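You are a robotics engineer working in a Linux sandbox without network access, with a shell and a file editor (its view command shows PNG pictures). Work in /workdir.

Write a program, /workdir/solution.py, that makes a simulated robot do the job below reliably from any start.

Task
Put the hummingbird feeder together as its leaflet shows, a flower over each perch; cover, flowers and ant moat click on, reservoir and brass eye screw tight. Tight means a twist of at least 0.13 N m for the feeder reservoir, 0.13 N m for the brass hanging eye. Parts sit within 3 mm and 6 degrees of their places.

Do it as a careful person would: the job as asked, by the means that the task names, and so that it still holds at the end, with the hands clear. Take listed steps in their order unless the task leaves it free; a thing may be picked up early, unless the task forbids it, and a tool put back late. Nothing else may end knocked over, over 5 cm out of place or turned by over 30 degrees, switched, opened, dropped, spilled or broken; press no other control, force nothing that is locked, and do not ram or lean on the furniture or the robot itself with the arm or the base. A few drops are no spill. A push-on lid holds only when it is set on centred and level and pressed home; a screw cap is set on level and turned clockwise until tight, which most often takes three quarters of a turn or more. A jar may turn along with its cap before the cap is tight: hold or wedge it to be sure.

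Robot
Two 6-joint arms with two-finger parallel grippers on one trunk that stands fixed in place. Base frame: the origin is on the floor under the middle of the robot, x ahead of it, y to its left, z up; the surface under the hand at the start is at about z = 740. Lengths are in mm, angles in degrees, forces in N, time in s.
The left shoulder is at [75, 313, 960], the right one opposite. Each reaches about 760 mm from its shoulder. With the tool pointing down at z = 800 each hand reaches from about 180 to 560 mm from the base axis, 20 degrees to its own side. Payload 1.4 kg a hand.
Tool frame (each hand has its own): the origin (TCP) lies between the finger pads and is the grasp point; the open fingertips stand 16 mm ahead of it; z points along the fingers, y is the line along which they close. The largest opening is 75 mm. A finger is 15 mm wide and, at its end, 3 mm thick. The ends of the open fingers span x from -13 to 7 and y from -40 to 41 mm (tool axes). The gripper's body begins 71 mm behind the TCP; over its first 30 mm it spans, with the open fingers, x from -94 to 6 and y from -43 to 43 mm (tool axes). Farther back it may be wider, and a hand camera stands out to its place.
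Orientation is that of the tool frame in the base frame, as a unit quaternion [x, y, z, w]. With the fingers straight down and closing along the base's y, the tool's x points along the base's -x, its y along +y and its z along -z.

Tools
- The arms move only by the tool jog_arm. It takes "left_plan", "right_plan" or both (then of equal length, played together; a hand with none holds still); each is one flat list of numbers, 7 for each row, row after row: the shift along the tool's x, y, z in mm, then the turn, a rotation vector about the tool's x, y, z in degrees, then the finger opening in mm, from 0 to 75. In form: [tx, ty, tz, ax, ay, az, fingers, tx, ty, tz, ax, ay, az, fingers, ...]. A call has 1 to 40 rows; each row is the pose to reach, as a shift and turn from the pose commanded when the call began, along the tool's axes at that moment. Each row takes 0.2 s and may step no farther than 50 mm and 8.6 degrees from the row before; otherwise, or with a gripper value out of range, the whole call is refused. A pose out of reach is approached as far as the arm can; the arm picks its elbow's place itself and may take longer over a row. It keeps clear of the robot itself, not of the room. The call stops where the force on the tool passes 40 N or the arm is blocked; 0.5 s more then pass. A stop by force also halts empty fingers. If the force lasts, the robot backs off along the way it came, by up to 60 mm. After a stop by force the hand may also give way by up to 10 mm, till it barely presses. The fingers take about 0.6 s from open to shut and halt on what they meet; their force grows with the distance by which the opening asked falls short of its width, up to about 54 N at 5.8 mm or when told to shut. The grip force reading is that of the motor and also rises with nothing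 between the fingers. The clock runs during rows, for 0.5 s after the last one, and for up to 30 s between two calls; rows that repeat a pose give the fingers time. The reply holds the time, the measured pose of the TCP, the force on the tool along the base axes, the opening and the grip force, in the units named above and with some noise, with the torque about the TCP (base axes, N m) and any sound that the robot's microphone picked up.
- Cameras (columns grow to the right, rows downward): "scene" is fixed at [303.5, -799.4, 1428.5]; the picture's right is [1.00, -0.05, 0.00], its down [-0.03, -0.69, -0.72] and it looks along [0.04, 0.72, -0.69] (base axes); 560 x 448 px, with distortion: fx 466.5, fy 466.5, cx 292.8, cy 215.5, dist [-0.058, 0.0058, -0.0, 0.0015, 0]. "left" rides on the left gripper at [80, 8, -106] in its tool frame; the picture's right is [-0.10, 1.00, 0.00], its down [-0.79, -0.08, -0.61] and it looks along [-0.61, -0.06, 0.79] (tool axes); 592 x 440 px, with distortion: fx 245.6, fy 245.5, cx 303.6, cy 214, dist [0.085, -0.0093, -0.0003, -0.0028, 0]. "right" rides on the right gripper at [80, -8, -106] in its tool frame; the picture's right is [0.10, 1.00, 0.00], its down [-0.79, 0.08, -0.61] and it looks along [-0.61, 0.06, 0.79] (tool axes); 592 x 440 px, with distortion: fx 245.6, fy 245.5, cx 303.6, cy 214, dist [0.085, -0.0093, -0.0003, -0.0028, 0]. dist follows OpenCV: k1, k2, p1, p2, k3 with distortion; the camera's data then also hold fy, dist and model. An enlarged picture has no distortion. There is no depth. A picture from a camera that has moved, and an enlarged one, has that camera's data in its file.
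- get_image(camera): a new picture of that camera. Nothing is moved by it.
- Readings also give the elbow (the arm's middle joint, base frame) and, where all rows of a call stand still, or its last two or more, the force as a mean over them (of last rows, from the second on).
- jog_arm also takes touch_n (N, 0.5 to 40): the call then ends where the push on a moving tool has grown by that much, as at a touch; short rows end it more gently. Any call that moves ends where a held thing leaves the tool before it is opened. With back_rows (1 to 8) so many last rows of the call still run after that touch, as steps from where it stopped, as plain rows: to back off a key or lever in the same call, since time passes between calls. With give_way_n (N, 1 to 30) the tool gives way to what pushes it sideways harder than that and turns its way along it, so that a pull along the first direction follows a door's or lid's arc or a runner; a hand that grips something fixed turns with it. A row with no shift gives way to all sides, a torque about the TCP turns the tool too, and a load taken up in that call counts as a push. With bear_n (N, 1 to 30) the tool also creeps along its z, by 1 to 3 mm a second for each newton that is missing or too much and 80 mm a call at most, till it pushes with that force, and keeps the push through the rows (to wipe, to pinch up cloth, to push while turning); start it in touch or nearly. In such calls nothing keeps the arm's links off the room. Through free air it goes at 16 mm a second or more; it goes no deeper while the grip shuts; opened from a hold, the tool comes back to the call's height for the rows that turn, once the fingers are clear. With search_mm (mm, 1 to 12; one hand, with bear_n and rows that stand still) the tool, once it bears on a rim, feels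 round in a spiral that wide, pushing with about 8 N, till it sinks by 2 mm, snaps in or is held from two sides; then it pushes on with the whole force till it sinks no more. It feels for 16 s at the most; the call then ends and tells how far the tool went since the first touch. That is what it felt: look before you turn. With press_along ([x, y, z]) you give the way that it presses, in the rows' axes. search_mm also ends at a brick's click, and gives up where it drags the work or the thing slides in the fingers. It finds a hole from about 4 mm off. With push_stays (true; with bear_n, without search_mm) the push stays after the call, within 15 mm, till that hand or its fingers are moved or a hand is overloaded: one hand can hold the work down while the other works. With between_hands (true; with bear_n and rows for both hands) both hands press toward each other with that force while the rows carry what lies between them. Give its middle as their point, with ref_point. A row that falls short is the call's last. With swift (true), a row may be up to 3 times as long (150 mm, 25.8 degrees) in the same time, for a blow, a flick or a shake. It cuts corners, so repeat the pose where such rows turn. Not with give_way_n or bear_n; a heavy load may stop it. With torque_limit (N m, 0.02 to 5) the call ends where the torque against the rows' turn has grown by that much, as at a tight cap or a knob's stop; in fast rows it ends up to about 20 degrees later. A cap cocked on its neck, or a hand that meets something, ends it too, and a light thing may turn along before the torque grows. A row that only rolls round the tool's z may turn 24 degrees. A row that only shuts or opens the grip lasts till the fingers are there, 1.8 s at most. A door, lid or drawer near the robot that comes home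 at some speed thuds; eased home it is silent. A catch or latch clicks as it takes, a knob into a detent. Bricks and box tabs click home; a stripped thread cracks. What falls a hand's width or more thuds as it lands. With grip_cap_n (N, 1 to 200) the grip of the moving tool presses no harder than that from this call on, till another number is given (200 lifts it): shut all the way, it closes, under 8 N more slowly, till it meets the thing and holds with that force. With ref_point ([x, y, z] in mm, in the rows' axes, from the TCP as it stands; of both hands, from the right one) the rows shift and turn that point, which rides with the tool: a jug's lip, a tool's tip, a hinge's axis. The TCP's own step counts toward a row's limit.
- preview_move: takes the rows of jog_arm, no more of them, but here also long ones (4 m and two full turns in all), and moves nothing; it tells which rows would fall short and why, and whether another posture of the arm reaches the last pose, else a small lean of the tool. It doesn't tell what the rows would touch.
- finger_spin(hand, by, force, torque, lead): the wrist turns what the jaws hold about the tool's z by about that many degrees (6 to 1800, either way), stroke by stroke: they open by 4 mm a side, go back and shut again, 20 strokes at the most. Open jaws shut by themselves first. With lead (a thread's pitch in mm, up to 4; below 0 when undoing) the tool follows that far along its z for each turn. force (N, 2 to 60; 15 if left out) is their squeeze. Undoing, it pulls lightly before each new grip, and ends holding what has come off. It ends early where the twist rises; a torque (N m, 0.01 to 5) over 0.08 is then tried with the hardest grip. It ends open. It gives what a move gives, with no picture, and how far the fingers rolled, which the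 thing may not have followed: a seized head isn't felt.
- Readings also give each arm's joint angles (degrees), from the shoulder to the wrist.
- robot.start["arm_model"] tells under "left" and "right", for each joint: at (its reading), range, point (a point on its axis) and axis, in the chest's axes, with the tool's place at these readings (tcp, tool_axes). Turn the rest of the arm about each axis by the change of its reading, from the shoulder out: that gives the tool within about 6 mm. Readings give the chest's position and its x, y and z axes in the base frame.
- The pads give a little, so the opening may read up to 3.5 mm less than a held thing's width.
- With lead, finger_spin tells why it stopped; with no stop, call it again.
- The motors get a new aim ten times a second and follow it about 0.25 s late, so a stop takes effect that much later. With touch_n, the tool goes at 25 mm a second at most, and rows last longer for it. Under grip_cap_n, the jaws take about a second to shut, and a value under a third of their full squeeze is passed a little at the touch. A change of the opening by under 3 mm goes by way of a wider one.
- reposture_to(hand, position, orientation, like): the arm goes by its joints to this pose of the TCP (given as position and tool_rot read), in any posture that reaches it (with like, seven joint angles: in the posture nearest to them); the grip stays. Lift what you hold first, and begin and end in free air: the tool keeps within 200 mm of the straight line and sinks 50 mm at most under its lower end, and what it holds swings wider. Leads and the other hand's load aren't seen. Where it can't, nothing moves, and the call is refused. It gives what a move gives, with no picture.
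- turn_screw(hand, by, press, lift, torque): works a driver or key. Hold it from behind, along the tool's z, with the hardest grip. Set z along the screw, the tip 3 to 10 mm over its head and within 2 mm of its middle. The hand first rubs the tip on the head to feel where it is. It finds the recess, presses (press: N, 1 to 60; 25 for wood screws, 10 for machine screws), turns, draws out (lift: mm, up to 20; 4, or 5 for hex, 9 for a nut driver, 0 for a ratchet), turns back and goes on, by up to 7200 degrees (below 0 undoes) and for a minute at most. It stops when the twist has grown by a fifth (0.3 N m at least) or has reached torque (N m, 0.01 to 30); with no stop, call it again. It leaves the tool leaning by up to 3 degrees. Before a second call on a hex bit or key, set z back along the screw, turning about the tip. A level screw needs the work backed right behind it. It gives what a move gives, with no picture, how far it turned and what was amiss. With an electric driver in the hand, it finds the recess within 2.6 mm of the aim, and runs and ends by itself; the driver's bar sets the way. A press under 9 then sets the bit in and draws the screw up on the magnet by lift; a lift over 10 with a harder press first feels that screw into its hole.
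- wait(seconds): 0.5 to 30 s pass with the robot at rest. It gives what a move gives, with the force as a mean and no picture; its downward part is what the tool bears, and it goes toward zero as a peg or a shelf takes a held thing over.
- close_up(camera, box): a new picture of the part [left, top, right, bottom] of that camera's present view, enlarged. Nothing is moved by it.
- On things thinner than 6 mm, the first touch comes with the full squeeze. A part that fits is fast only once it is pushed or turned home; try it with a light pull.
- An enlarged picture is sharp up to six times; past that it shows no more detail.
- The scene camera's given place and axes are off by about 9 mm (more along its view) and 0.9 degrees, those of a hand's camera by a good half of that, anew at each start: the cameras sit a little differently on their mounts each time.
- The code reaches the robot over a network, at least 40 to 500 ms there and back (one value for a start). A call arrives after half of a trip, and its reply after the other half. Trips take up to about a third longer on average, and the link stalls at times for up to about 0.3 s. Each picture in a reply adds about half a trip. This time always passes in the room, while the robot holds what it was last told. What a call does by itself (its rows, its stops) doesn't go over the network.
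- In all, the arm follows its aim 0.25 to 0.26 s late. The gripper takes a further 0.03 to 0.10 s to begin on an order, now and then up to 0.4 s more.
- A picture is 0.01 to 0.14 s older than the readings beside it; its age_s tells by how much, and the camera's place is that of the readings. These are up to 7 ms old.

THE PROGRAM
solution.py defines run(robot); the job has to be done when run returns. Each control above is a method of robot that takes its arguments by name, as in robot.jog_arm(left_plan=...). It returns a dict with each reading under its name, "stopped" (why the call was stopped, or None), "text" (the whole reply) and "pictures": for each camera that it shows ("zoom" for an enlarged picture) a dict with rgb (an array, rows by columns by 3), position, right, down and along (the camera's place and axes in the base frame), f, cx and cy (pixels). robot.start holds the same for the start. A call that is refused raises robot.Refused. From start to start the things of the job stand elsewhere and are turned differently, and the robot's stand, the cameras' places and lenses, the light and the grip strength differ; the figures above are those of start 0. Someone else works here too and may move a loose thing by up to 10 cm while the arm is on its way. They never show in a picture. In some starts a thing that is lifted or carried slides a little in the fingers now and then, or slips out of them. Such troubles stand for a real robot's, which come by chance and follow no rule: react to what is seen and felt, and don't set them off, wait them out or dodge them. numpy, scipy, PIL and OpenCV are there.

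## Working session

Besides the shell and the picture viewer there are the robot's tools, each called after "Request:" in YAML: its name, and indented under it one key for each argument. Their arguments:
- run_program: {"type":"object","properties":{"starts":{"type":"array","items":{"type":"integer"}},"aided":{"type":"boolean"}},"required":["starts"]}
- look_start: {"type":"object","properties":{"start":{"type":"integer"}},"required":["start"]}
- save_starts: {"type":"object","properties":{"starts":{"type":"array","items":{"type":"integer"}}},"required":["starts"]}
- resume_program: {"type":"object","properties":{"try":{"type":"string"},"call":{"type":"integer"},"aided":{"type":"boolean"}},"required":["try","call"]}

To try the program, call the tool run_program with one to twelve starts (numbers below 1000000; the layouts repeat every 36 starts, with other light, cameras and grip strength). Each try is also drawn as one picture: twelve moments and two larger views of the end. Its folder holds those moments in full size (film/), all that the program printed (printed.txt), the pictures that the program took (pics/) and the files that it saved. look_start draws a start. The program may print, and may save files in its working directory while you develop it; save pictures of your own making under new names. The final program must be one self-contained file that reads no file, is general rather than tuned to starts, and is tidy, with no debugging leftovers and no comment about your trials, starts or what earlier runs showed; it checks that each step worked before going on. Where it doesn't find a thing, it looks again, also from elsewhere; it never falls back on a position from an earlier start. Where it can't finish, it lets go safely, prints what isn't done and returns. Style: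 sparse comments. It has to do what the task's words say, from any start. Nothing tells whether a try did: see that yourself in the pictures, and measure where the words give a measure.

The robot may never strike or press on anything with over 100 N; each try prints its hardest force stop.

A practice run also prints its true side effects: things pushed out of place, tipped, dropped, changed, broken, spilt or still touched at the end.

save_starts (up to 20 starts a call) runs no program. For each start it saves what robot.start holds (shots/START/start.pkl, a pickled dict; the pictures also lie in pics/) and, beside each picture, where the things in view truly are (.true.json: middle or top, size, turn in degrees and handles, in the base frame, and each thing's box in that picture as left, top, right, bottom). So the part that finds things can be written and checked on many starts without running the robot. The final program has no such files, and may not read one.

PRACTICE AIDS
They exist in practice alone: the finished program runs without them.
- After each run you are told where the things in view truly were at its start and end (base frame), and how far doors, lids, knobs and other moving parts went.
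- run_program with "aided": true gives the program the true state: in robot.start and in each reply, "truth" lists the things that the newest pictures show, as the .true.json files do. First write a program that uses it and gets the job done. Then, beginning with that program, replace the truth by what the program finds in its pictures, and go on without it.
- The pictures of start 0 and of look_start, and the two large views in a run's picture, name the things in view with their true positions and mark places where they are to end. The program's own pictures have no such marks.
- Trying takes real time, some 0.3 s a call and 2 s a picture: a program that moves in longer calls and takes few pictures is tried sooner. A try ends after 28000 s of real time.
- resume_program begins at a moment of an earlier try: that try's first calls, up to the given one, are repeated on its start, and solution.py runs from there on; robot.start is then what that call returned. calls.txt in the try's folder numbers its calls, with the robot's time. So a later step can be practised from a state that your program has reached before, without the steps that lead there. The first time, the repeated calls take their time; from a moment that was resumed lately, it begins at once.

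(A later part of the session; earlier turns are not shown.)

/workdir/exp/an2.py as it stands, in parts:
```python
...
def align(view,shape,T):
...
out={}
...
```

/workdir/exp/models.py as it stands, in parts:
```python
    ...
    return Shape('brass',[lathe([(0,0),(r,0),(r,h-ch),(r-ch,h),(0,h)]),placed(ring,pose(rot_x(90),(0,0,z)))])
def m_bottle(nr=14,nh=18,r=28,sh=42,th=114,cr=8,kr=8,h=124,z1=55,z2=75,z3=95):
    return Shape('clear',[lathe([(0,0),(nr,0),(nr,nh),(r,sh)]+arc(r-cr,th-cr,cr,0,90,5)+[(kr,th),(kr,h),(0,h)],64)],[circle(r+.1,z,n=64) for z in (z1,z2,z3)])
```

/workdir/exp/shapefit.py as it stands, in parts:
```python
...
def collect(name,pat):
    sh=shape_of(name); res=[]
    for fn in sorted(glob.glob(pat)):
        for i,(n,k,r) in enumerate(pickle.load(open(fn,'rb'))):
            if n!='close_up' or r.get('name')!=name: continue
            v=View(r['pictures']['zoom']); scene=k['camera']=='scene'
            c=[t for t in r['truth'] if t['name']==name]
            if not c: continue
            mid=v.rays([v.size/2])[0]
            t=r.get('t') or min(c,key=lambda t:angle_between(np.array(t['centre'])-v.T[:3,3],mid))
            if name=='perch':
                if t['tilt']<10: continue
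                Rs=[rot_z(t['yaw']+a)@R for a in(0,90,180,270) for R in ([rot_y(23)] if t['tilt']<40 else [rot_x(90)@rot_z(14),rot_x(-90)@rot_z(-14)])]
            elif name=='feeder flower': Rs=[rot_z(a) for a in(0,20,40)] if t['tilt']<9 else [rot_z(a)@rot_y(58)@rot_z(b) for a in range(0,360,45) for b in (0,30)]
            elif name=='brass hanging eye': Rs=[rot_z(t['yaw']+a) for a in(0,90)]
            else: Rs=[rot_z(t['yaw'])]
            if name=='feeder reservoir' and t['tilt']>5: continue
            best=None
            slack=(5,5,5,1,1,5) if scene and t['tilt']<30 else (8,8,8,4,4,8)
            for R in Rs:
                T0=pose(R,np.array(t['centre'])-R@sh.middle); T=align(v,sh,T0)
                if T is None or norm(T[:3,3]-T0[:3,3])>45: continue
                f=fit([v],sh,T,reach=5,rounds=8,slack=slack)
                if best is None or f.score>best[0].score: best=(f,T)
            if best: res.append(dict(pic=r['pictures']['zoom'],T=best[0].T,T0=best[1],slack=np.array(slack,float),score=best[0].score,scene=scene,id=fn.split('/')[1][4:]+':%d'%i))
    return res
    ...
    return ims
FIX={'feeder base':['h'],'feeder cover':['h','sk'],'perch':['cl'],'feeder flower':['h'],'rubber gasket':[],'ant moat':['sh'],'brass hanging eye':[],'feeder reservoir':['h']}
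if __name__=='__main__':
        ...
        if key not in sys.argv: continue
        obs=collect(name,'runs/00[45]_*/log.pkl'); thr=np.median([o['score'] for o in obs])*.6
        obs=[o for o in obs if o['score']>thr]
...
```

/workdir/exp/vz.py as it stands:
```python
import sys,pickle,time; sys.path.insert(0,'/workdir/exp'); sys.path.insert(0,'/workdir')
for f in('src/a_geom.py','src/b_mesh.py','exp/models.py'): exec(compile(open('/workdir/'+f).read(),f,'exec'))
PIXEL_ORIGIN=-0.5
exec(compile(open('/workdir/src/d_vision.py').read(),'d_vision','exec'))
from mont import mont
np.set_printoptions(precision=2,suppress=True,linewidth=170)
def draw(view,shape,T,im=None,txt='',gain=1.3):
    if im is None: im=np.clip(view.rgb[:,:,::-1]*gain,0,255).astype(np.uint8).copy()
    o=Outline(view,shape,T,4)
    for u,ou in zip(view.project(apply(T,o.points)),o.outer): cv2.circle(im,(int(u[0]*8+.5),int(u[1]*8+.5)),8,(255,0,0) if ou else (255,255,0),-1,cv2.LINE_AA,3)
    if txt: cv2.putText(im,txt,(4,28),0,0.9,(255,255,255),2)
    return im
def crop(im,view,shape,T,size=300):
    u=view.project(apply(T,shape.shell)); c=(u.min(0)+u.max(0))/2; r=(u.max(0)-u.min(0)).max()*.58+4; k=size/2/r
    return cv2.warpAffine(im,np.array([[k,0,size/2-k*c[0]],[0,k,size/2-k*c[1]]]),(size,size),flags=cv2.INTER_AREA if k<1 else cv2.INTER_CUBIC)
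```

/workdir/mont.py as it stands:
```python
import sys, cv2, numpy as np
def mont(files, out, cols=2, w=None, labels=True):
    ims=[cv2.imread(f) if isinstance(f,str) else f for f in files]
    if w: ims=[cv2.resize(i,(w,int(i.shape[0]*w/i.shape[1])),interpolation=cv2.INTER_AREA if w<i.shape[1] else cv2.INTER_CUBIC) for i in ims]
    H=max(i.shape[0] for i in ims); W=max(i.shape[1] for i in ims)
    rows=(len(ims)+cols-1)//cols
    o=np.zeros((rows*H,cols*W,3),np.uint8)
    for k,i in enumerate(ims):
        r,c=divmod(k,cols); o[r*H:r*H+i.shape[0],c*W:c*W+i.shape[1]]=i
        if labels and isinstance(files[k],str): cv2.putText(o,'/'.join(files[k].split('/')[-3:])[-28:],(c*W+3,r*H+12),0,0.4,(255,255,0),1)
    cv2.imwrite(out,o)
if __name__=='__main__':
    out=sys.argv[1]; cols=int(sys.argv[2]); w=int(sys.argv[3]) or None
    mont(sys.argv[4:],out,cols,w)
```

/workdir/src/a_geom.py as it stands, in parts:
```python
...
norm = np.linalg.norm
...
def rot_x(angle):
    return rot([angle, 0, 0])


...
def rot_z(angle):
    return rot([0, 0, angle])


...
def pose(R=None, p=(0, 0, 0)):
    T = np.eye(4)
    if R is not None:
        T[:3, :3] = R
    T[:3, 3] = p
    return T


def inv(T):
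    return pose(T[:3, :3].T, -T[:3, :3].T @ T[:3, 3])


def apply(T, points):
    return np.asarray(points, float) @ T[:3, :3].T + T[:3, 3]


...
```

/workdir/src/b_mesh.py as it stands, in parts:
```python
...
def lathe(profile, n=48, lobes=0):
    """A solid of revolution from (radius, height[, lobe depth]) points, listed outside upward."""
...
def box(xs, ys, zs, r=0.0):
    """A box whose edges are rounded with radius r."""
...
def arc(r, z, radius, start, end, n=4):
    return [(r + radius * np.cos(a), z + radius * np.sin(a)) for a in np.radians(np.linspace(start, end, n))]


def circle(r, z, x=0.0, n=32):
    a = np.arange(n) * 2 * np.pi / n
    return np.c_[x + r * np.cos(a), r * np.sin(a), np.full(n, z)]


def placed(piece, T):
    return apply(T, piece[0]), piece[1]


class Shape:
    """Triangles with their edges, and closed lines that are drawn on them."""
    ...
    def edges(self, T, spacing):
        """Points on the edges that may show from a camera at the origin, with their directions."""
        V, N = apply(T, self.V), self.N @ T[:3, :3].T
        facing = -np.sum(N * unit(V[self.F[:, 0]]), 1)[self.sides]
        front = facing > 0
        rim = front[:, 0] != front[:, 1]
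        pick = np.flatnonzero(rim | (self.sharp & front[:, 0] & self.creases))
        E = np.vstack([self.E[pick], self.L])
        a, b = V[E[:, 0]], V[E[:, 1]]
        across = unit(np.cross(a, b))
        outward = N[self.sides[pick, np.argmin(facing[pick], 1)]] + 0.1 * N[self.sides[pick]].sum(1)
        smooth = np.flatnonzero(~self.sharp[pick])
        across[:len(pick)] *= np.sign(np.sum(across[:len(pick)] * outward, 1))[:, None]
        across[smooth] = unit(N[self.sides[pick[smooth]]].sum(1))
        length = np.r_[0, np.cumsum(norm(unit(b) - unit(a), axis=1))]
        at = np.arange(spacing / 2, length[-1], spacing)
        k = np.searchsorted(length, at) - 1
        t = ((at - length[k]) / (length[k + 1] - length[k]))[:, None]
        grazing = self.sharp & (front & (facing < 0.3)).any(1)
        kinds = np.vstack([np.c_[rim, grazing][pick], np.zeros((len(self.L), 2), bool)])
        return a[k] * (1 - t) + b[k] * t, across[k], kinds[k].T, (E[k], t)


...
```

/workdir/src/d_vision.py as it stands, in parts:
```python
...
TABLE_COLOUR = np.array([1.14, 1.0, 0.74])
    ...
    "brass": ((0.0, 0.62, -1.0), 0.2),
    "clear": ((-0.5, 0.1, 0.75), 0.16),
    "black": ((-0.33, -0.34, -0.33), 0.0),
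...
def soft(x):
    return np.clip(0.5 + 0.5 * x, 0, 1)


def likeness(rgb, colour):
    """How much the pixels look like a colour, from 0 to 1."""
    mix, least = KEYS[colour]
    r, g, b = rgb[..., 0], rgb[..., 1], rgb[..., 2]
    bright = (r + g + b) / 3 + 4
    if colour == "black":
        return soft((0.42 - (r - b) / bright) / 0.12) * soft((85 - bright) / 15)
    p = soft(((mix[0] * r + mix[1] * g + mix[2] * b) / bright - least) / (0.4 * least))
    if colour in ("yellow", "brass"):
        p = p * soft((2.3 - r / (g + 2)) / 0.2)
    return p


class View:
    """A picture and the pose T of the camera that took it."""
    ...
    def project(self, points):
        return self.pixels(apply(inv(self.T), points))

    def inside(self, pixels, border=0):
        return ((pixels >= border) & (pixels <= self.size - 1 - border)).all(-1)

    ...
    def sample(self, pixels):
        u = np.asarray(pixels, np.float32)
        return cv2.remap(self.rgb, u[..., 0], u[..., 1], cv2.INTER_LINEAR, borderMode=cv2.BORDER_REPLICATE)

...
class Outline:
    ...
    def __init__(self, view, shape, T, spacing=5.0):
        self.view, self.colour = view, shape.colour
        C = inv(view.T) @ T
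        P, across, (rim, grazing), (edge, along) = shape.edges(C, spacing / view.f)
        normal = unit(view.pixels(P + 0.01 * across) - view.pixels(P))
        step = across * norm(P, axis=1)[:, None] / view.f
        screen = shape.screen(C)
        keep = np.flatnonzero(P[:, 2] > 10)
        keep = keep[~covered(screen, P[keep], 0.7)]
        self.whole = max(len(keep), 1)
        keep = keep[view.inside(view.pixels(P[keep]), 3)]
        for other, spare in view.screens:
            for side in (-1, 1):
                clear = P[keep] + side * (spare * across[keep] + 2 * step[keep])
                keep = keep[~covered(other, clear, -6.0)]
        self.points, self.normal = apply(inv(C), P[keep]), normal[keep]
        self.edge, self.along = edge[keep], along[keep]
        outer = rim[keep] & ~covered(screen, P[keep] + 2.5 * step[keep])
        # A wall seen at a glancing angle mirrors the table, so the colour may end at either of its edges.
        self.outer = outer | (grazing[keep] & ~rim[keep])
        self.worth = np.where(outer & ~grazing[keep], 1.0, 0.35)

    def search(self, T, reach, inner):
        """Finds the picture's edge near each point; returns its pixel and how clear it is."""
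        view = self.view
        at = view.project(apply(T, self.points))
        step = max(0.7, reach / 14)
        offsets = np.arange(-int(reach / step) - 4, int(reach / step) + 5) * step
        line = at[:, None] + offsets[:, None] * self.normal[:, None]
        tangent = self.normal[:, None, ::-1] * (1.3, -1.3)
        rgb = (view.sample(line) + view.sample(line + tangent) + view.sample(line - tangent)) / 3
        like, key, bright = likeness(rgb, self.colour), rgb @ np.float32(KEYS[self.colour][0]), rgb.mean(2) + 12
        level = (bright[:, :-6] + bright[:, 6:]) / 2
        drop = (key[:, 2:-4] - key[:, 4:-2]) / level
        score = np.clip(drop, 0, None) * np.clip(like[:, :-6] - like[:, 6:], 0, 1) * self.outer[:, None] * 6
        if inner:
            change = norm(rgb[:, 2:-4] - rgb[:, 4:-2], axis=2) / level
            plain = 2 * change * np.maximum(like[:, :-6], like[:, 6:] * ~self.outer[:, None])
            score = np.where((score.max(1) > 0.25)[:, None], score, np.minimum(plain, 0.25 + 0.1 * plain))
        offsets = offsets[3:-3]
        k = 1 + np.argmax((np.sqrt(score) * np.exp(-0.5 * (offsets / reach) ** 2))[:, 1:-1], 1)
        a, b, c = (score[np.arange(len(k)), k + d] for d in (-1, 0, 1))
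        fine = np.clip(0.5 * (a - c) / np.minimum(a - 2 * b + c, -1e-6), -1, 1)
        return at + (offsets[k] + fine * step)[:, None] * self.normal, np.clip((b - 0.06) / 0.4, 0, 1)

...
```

View /workdir/tmp/a.png

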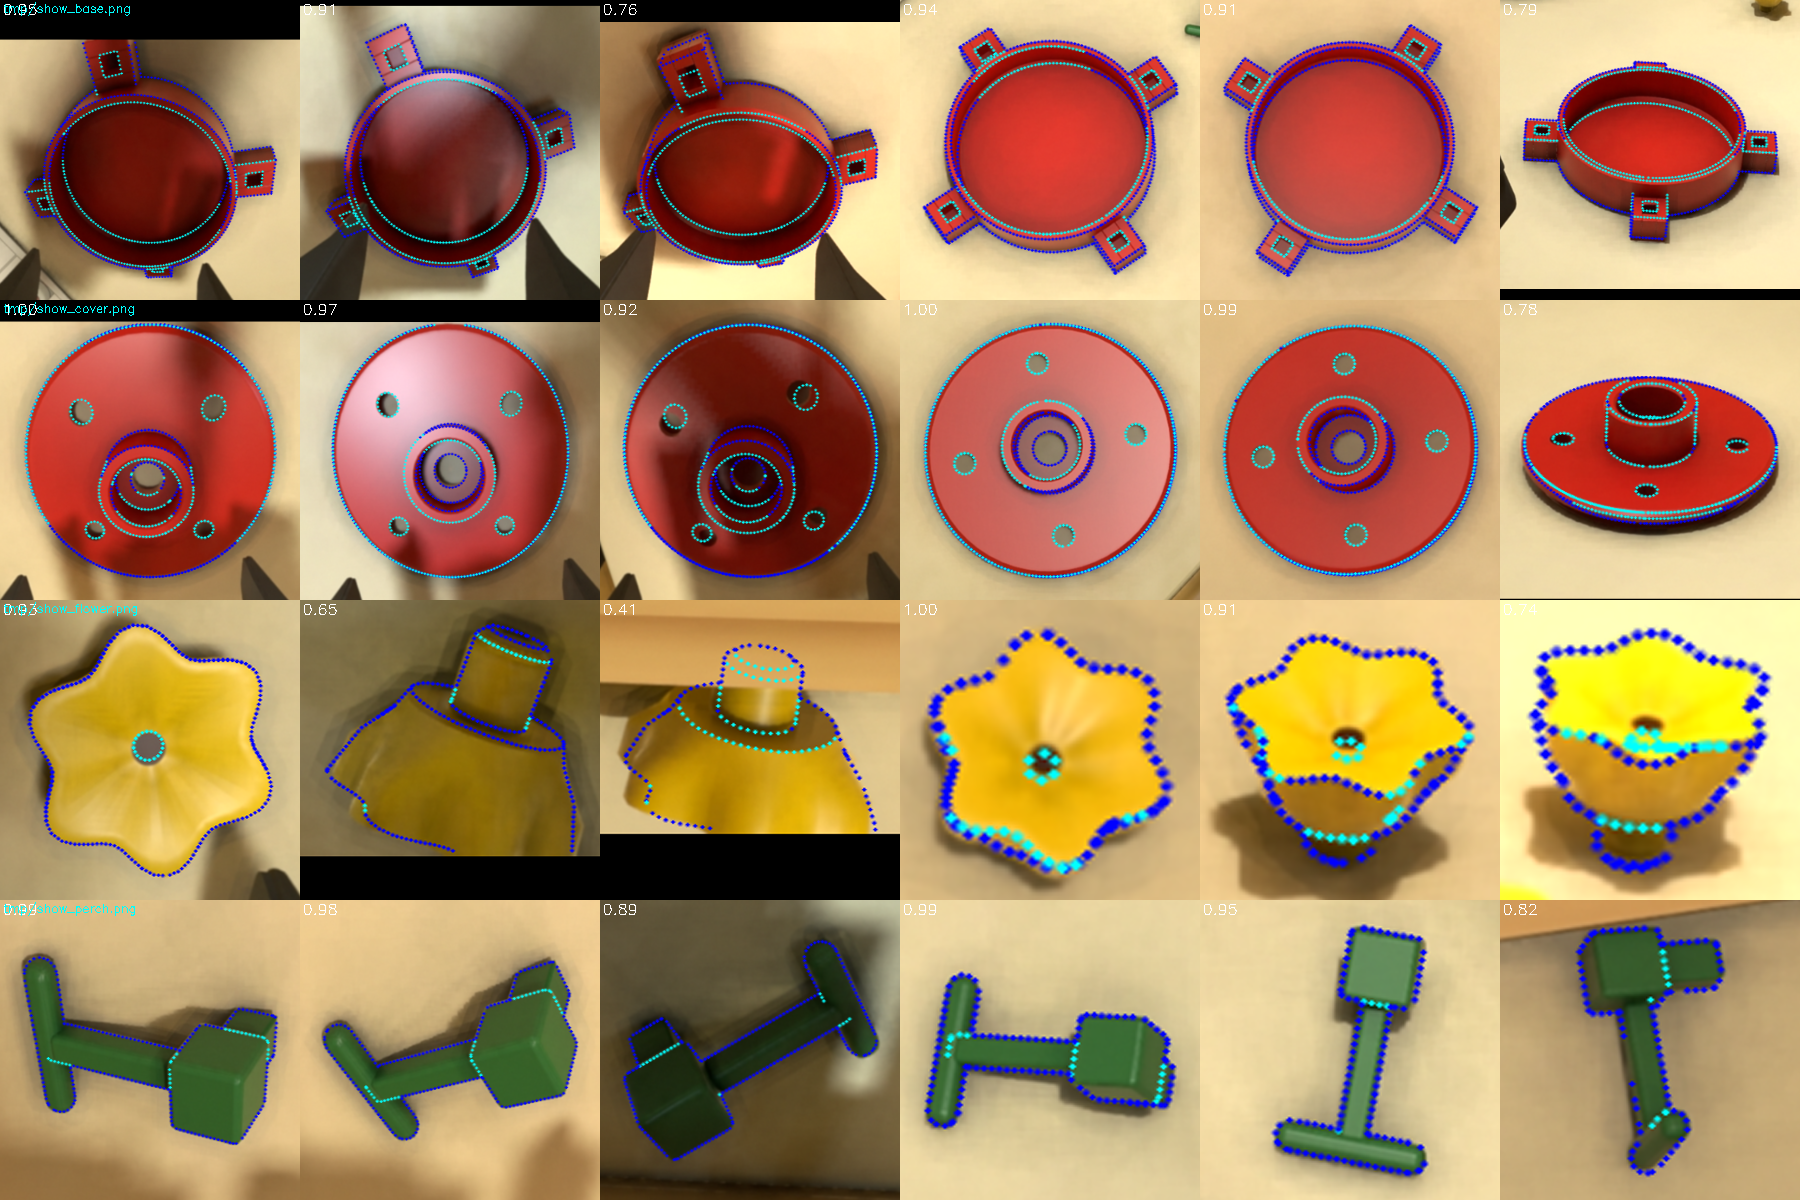

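View /workdir/tmp/b.png

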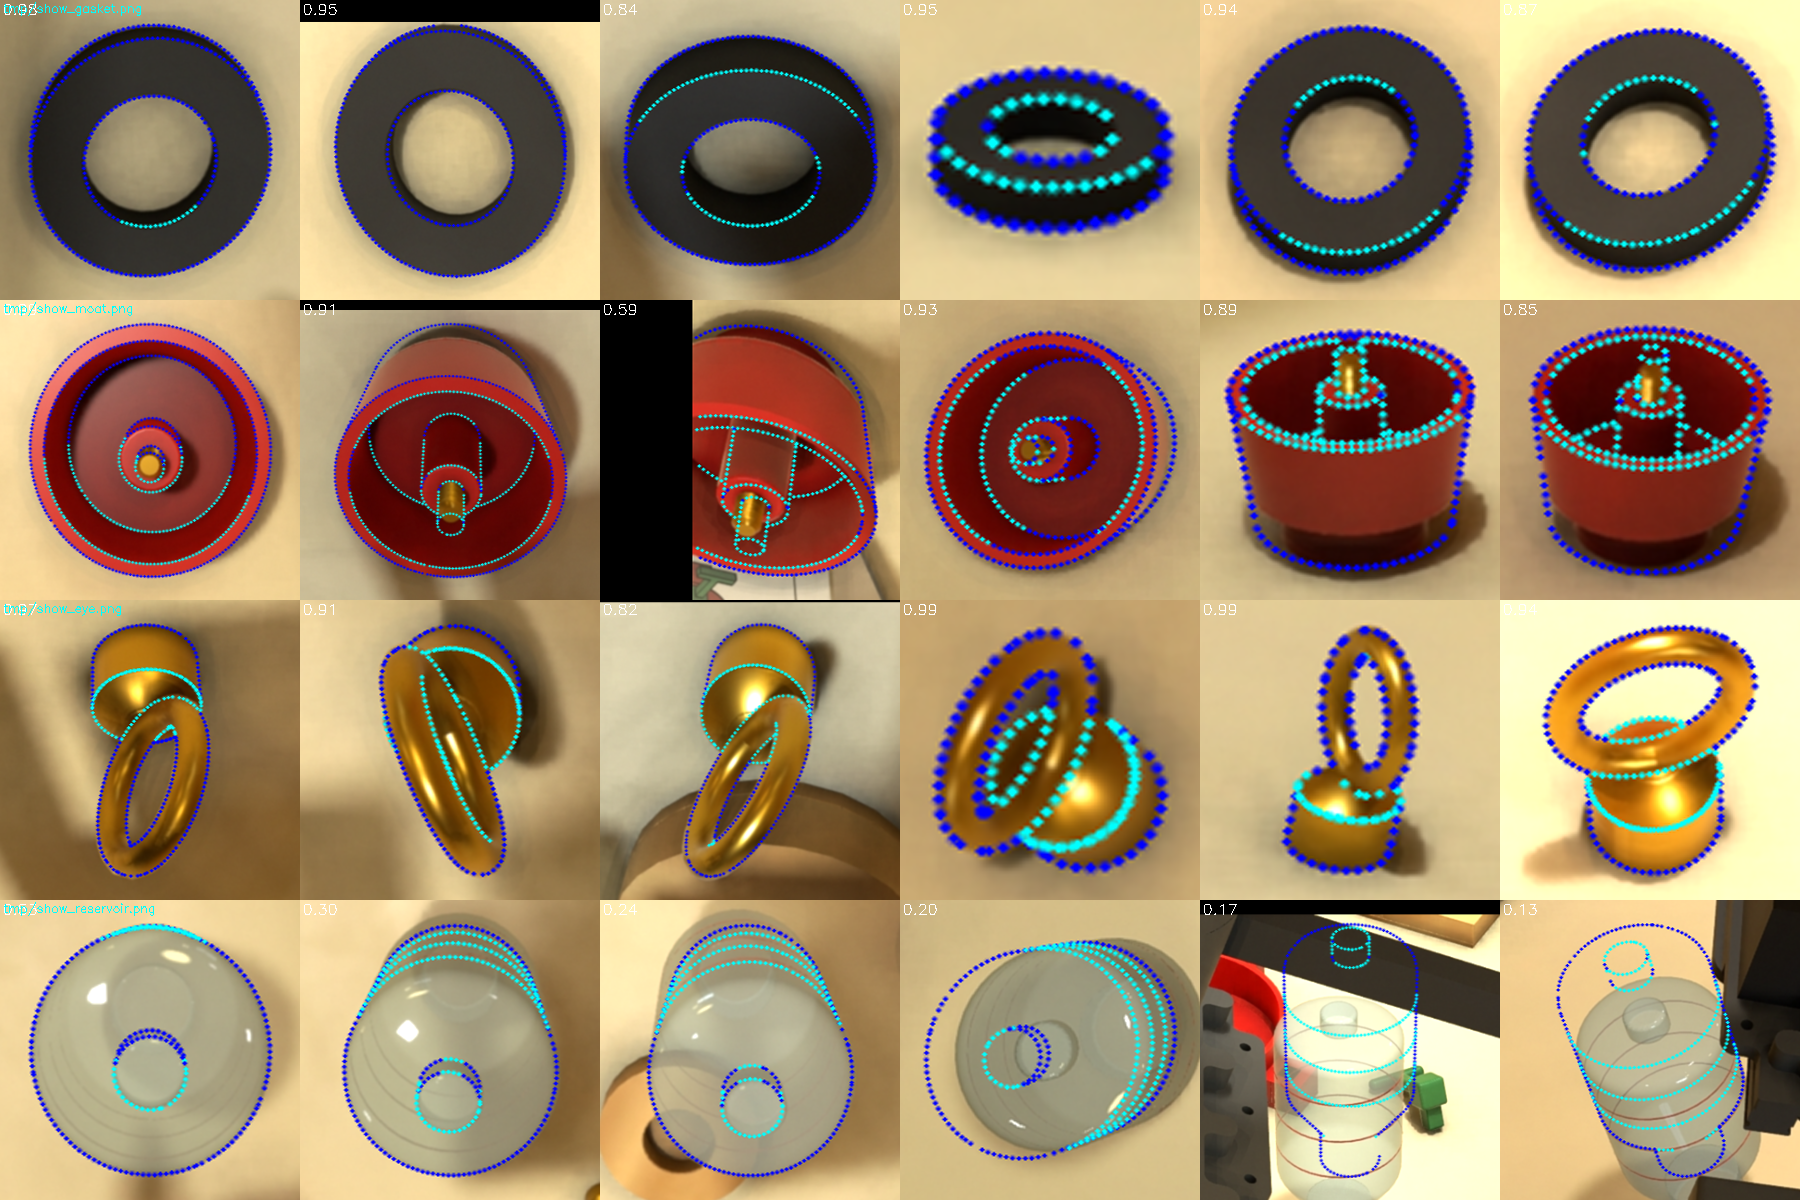

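```bash
cd /workdir; cat > exp/an3.py <<'EOF'
exec(open('/workdir/exp/vz.py').read())
import glob
ims=[];ims2=[]
for fn in sorted(glob.glob('runs/00[45]_*/log.pkl')):
    for i,(n,k,r) in enumerate(pickle.load(open(fn,'rb'))):
        if n=='close_up' and r.get('name')=='feeder reservoir':
            rgb=cv2.GaussianBlur(r['pictures']['zoom']['rgb'].astype(np.float32),(0,0),1)
            R,G,B=rgb.transpose(2,0,1); br=rgb.mean(2)+4
            k1=(G-R)/br; k2=(B-R)/br
            ims.append(np.hstack([cv2.resize(x,(296,222),interpolation=cv2.INTER_AREA) for x in (rgb[:,:,::-1].astype(np.uint8),cv2.cvtColor(np.clip((k1+.25)*800,0,255).astype(np.uint8),cv2.COLOR_GRAY2BGR),cv2.cvtColor(np.clip((k2+.65)*400,0,255).astype(np.uint8),cv2.COLOR_GRAY2BGR))]))
print(len(ims)); mont([ims[i] for i in (2,6,9,11,12,14,16,17)],'tmp/a.png',2)
EOF
python3 exp/an3.py; python3 - <<'EOF'
import pickle,cv2,numpy as np
from mont import mont
o=[]
for key,js in(('moat',(0,)),('eye',(0,)),('base',(0,))):
    obs=[x for x in pickle.load(open(f'tmp/obs_{key}.pkl','rb')) if x['scene']]
    obs.sort(key=lambda x:x['pic']['along'][2],reverse=True)
    p=obs[0]['pic']; R=np.array([p['right'],p['down'],p['along']]); c=R@(obs[0]['T'][:3,3]+[0,0,18]-p['position']); u=c[:2]/c[2]*p['f']+[p['cx'],p['cy']]
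    k=(3.2 if key!='base' else 1.3)*1000/c[2]**-1/1e6*2700/p['f']
    o.append(cv2.warpAffine(p['rgb'][:,:,::-1],np.array([[k,0,280-k*u[0]],[0,k,220-k*u[1]]]),(560,440),flags=cv2.INTER_CUBIC))
mont(o,'tmp/b.png',3)
EOF
```

```text
19
```

View /workdir/tmp/a.png

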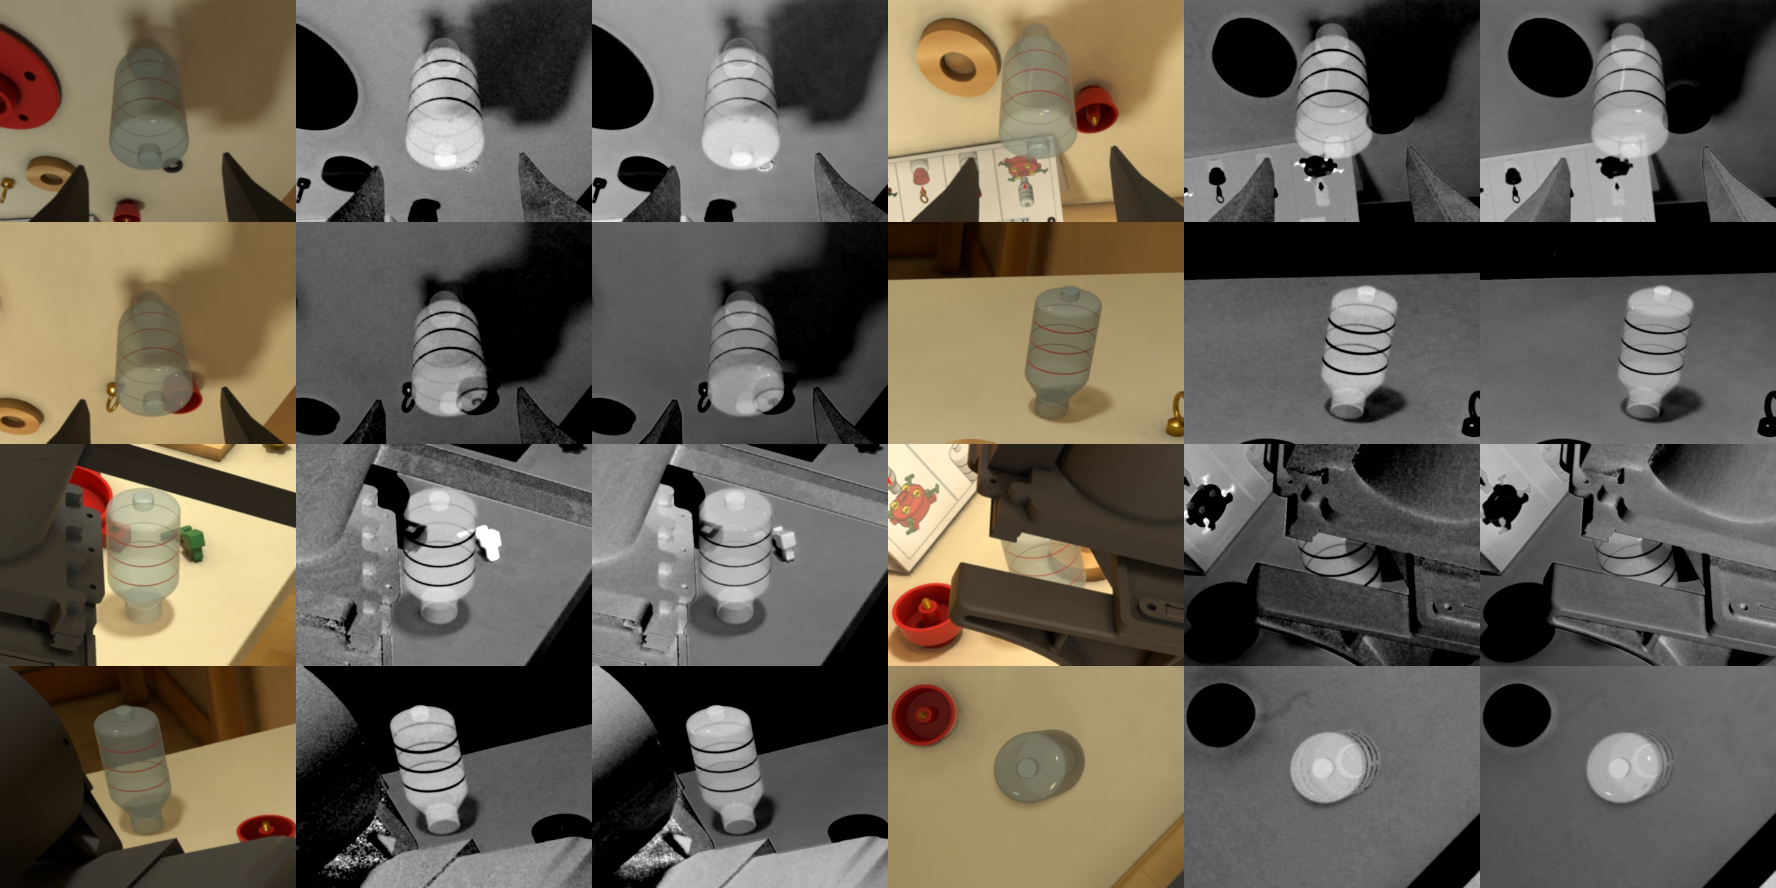

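View /workdir/tmp/b.png

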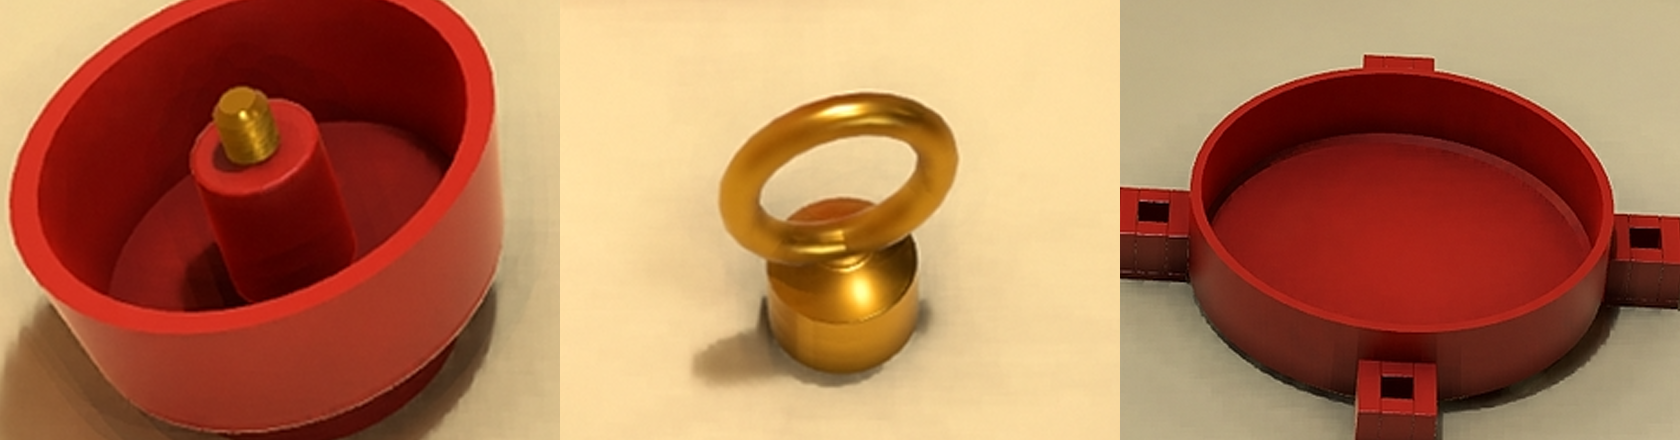

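```bash
cd /workdir; python3 - <<'EOF'
p='exp/models.py'; s=open(p).read()
import re
def repl(name,body):
    global s
    s=re.sub(r'def %s\(.*?(?=\ndef |\Z)'%name,body.strip('\n'),s,flags=re.S)
repl('m_base','''
def m_base(ro=59,ri=56,h=28,lo=79.6,lw=10.5,lh=16.5,hc=69.2,hw=4.5,bc=.3):
    turns=[pose(rot_z(a)) for a in (0,90,180,270)]
    lug=box((ro-1.5,lo),(-lw,lw),(0,lh))
    hole=[(hc-hw,-hw,lh),(hc+hw,-hw,lh),(hc+hw,hw,lh),(hc-hw,hw,lh)]
    return Shape('red',[lathe([(0,0),(ro,0),(ro,h),(ri,h)]+arc(ri-2,5,2,0,-90)+[(0,3)],96)]+[placed(lug,T) for T in turns],[apply(T,hole) for T in turns])
''')
repl('m_cover','''
def m_cover(r=59.5,z0=7,z1=11,ch=1.8,cz=1.8,co=21,ci=15.5,h=33,hc=41,hr=5,sk=55,fl=15,cr=8):
    return Shape('red',[lathe([(cr,0),(sk,0),(sk,z0),(r,z0),(r,z1-cz),(r-ch,z1),(co,z1),(co,h),(ci,h),(ci,fl),(cr,fl),(cr,0)],96)],[apply(pose(rot_z(a)),circle(hr,z1,hc)) for a in (0,90,180,270)])
''')
repl('m_moat','''
def m_moat(rf=19,hf=9,r0=24,r1=26.5,h=32,ri=23.5,ri0=20.6,fl=12,pr=7,ph=34,sr=3,sh=42,sc=.8):
    return Shape('red',[lathe([(0,0),(rf,0),(rf,hf),(r0,hf),(r1,h),(ri,h),(ri0,fl),(pr,fl),(pr,ph),(sr,ph),(sr,sh-sc),(sr-sc,sh),(0,sh)],64)])
''')
repl('m_eye','''
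def m_eye(r=9,h=10,R=12,t=2.35,z=26,r2=4,h2=13):
    ring=lathe(arc(R,0,t,-180,180,17),48)
    return Shape('brass',[lathe([(0,0),(r,0),(r,h),(r2,h2),(0,h2)]),placed(ring,pose(rot_x(90),(0,0,z)))])
''')
repl('m_bottle','''
def m_bottle(nr=14.5,nh=20,r=28,sh=40,th=115,cr=5,kr=8,h=124,z1=52,z2=72,z3=92,rr=28.3):
    return Shape('clear',[lathe([(0,0),(nr,0),(nr,nh),(r,sh)]+arc(r-cr,th-cr,cr,0,90,5)+[(kr,th),(kr,h),(0,h)],64)],[circle(rr,z,n=64) for z in (z1,z2,z3)])
''')
open(p,'w').write(s+'\n')
p='src/b_mesh.py'; s=open(p).read()
s=s.replace("kinds = np.vstack([np.c_[rim, grazing][pick], np.zeros((len(self.L), 2), bool)])","kinds = np.vstack([np.c_[rim, grazing, rim & False][pick], np.tile([False, False, True], (len(self.L), 1))])")
open(p,'w').write(s)
p='src/d_vision.py'; s=open(p).read()
s=s.replace('"clear": ((-0.5, 0.1, 0.75), 0.16)','"clear": ((-0.65, 0.0, 1.0), 0.1)')
s=s.replace("(rim, grazing), (edge","(rim, grazing, line), (edge")
s=s.replace('''    p = soft(((mix[0] * r + mix[1] * g + mix[2] * b) / bright - least) / (0.4 * least))
''','''    p = soft(((mix[0] * r + mix[1] * g + mix[2] * b) / bright - least) / (0.14 if colour == "clear" else 0.09))
''')
s=s.replace('''        self.worth = np.where(outer & ~grazing[keep], 1.0, 0.35)
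''','''        self.stripe = line[keep] & (shape.colour == "clear")
        self.worth = np.where(outer & ~grazing[keep] | self.stripe, 1.0, 0.35)
''')
s=s.replace('''        if inner:
''','''        if self.colour == "clear":
            red = (rgb[..., 0] - rgb[..., 1]) / bright
            ridge = red[:, 3:-3] - np.maximum(red[:, :-6], red[:, 6:])
            score = np.where(self.stripe[:, None], 5 * np.clip(ridge, 0, None), 2.5 * score)
        if inner:
''')
s=s.replace('''        return at + (offsets[k] + fine * step)[:, None] * self.normal,''','''        out = offsets[k] + fine * step + EDGE_BIAS * self.outer
        return at + out[:, None] * self.normal,''')
open(p,'w').write(s)
p='exp/vz.py'; s=open(p).read()
s=s.replace("PIXEL_ORIGIN=-0.5","PIXEL_ORIGIN=-0.5; EDGE_BIAS=0.25")
s+='''
def balance_of(p):
    v=View(p); g=np.array([(x,y,740) for x in range(330,620,10) for y in range(-450,450,10)],float)
    u=v.project(g); u=u[v.inside(u)&(apply(inv(v.T),g)[:,2]>20)]; c=v.sample(u[None])[0]; c=c[c[:,1]>np.percentile(c[:,1],60)]
    m=np.median(c/c[:,1:2],0); return TABLE_COLOUR/m
'''
open(p,'w').write(s)
p='exp/shapefit.py'; s=open(p).read()
s=s.replace("for i,(n,k,r) in enumerate(pickle.load(open(fn,'rb'))):","L=pickle.load(open(fn,'rb'))\n        for i,(n,k,r) in enumerate(L):")
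s=s.replace("v=View(r['pictures']['zoom']); scene","bal=balance_of(L[0][2]['pictures'][k['camera']]); r['pictures']['zoom']['rgb']=np.clip(r['pictures']['zoom']['rgb']*bal,0,255).astype(np.uint8); v=View(r['pictures']['zoom']); scene")
s=s.replace("T=align(v,sh,T0)\n","T=align(v,sh,T0)\n                if name=='feeder reservoir' and scene and (T is None or norm(T[:3,3]-T0[:3,3])>25): T=T0\n")
s=s.replace("'feeder cover':['h','sk']","'feeder cover':['h','sk','r']").replace("'feeder base':['h']","'feeder base':['h','bc']").replace("thr=np.median([o['score'] for o in obs])*.6","thr=np.median([o['score'] for o in obs])*.75")
open(p,'w').write(s)
EOF
rm tmp/params_{base,cover,moat,eye,reservoir}.json
(python3 exp/shapefit.py base cover flower gasket & python3 exp/shapefit.py perch moat eye reservoir; wait); python3 mont.py tmp/b.png 1 0 tmp/show_{moat,eye,reservoir}.png
python3 - <<'EOF'
import pickle,cv2,numpy as np
from mont import mont
L=pickle.load(open('runs/005_start4/log.pkl','rb'))
ims=[(255*(list(r['pictures'].values())[0]['rgb'][:,:,::-1]/255.)**.5).astype(np.uint8) for n,k,r in L if r.get('name')=='fingers' and r['hand']=='right']
mont([ims[i] for i in (0,2,4,1,3,5)],'tmp/a.png',3)
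EOF
```

```text
perch 31 score 0.92 bw=6.85(0.03) bh=13.79(0.09) br=1.40(0.10) pw=4.04(0.07) ph=11.26(0.10) pr=0.77(0.24) aw=2.84(0.03) ah=2.82(0.06) az=5.84(0.07) ar=1.20(0.12) cx=35.07(0.07) cr=2.95(0.01) cz=5.74(0.10)
ant moat 18 score 0.97 rf=15.96(0.12) hf=12.06(0.14) r0=23.11(0.07) r1=26.49(0.06) h=34.05(0.09) ri=23.39(0.05) ri0=20.46(0.06) fl=14.09(0.14) pr=7.00(0.03) ph=34.03(0.10) sr=2.95(0.04) sc=0.96(0.07)
brass hanging eye 13 score 0.91 r=8.85(0.05) h=9.94(0.11) R=11.76(0.06) t=2.35(0.02) z=25.99(0.17) r2=4.00(3.00) h2=13.00(3.00)
feeder reservoir 10 score 0.36 nr=14.17(0.66) nh=19.26(1.32) r=27.69(0.13) sh=39.18(1.04) th=114.66(0.88) cr=5.57(1.17) kr=7.97(0.09) z1=53.79(0.63) z2=73.54(0.60) z3=93.34(0.63) rr=27.98(0.16)
feeder base 14 score 0.92 ro=59.45(0.15) ri=56.18(0.14) lo=80.03(0.20) lw=10.60(0.04) lh=16.66(0.09) hc=69.49(0.18) hw=4.51(0.05)
feeder cover 15 score 0.92 z0=7.23(0.16) z1=12.49(0.12) ch=2.45(0.03) cz=2.18(0.09) co=20.96(0.03) ci=15.38(0.04) hc=40.95(0.06) hr=5.03(0.04) fl=14.87(0.20) cr=7.88(0.06)
feeder flower 31 score 0.87 sr=4.55(0.04) sc=1.05(0.07) sh=9.04(0.05) r0=8.98(0.05) r1=10.50(0.19) z1=12.47(0.39) l1=0.39(0.13) r2=11.28(0.16) z2=15.33(0.23) l2=2.06(0.17) r3=13.03(0.04) z3=20.89(0.17) l3=1.63(0.01) r4=13.03(0.03) hr=1.97(0.03) hz=17.22(0.06) l0=-0.02(0.06)
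rubber gasket 14 score 0.88 ro=14.52(0.05) ri=7.95(0.03) h=5.58(0.08)
```

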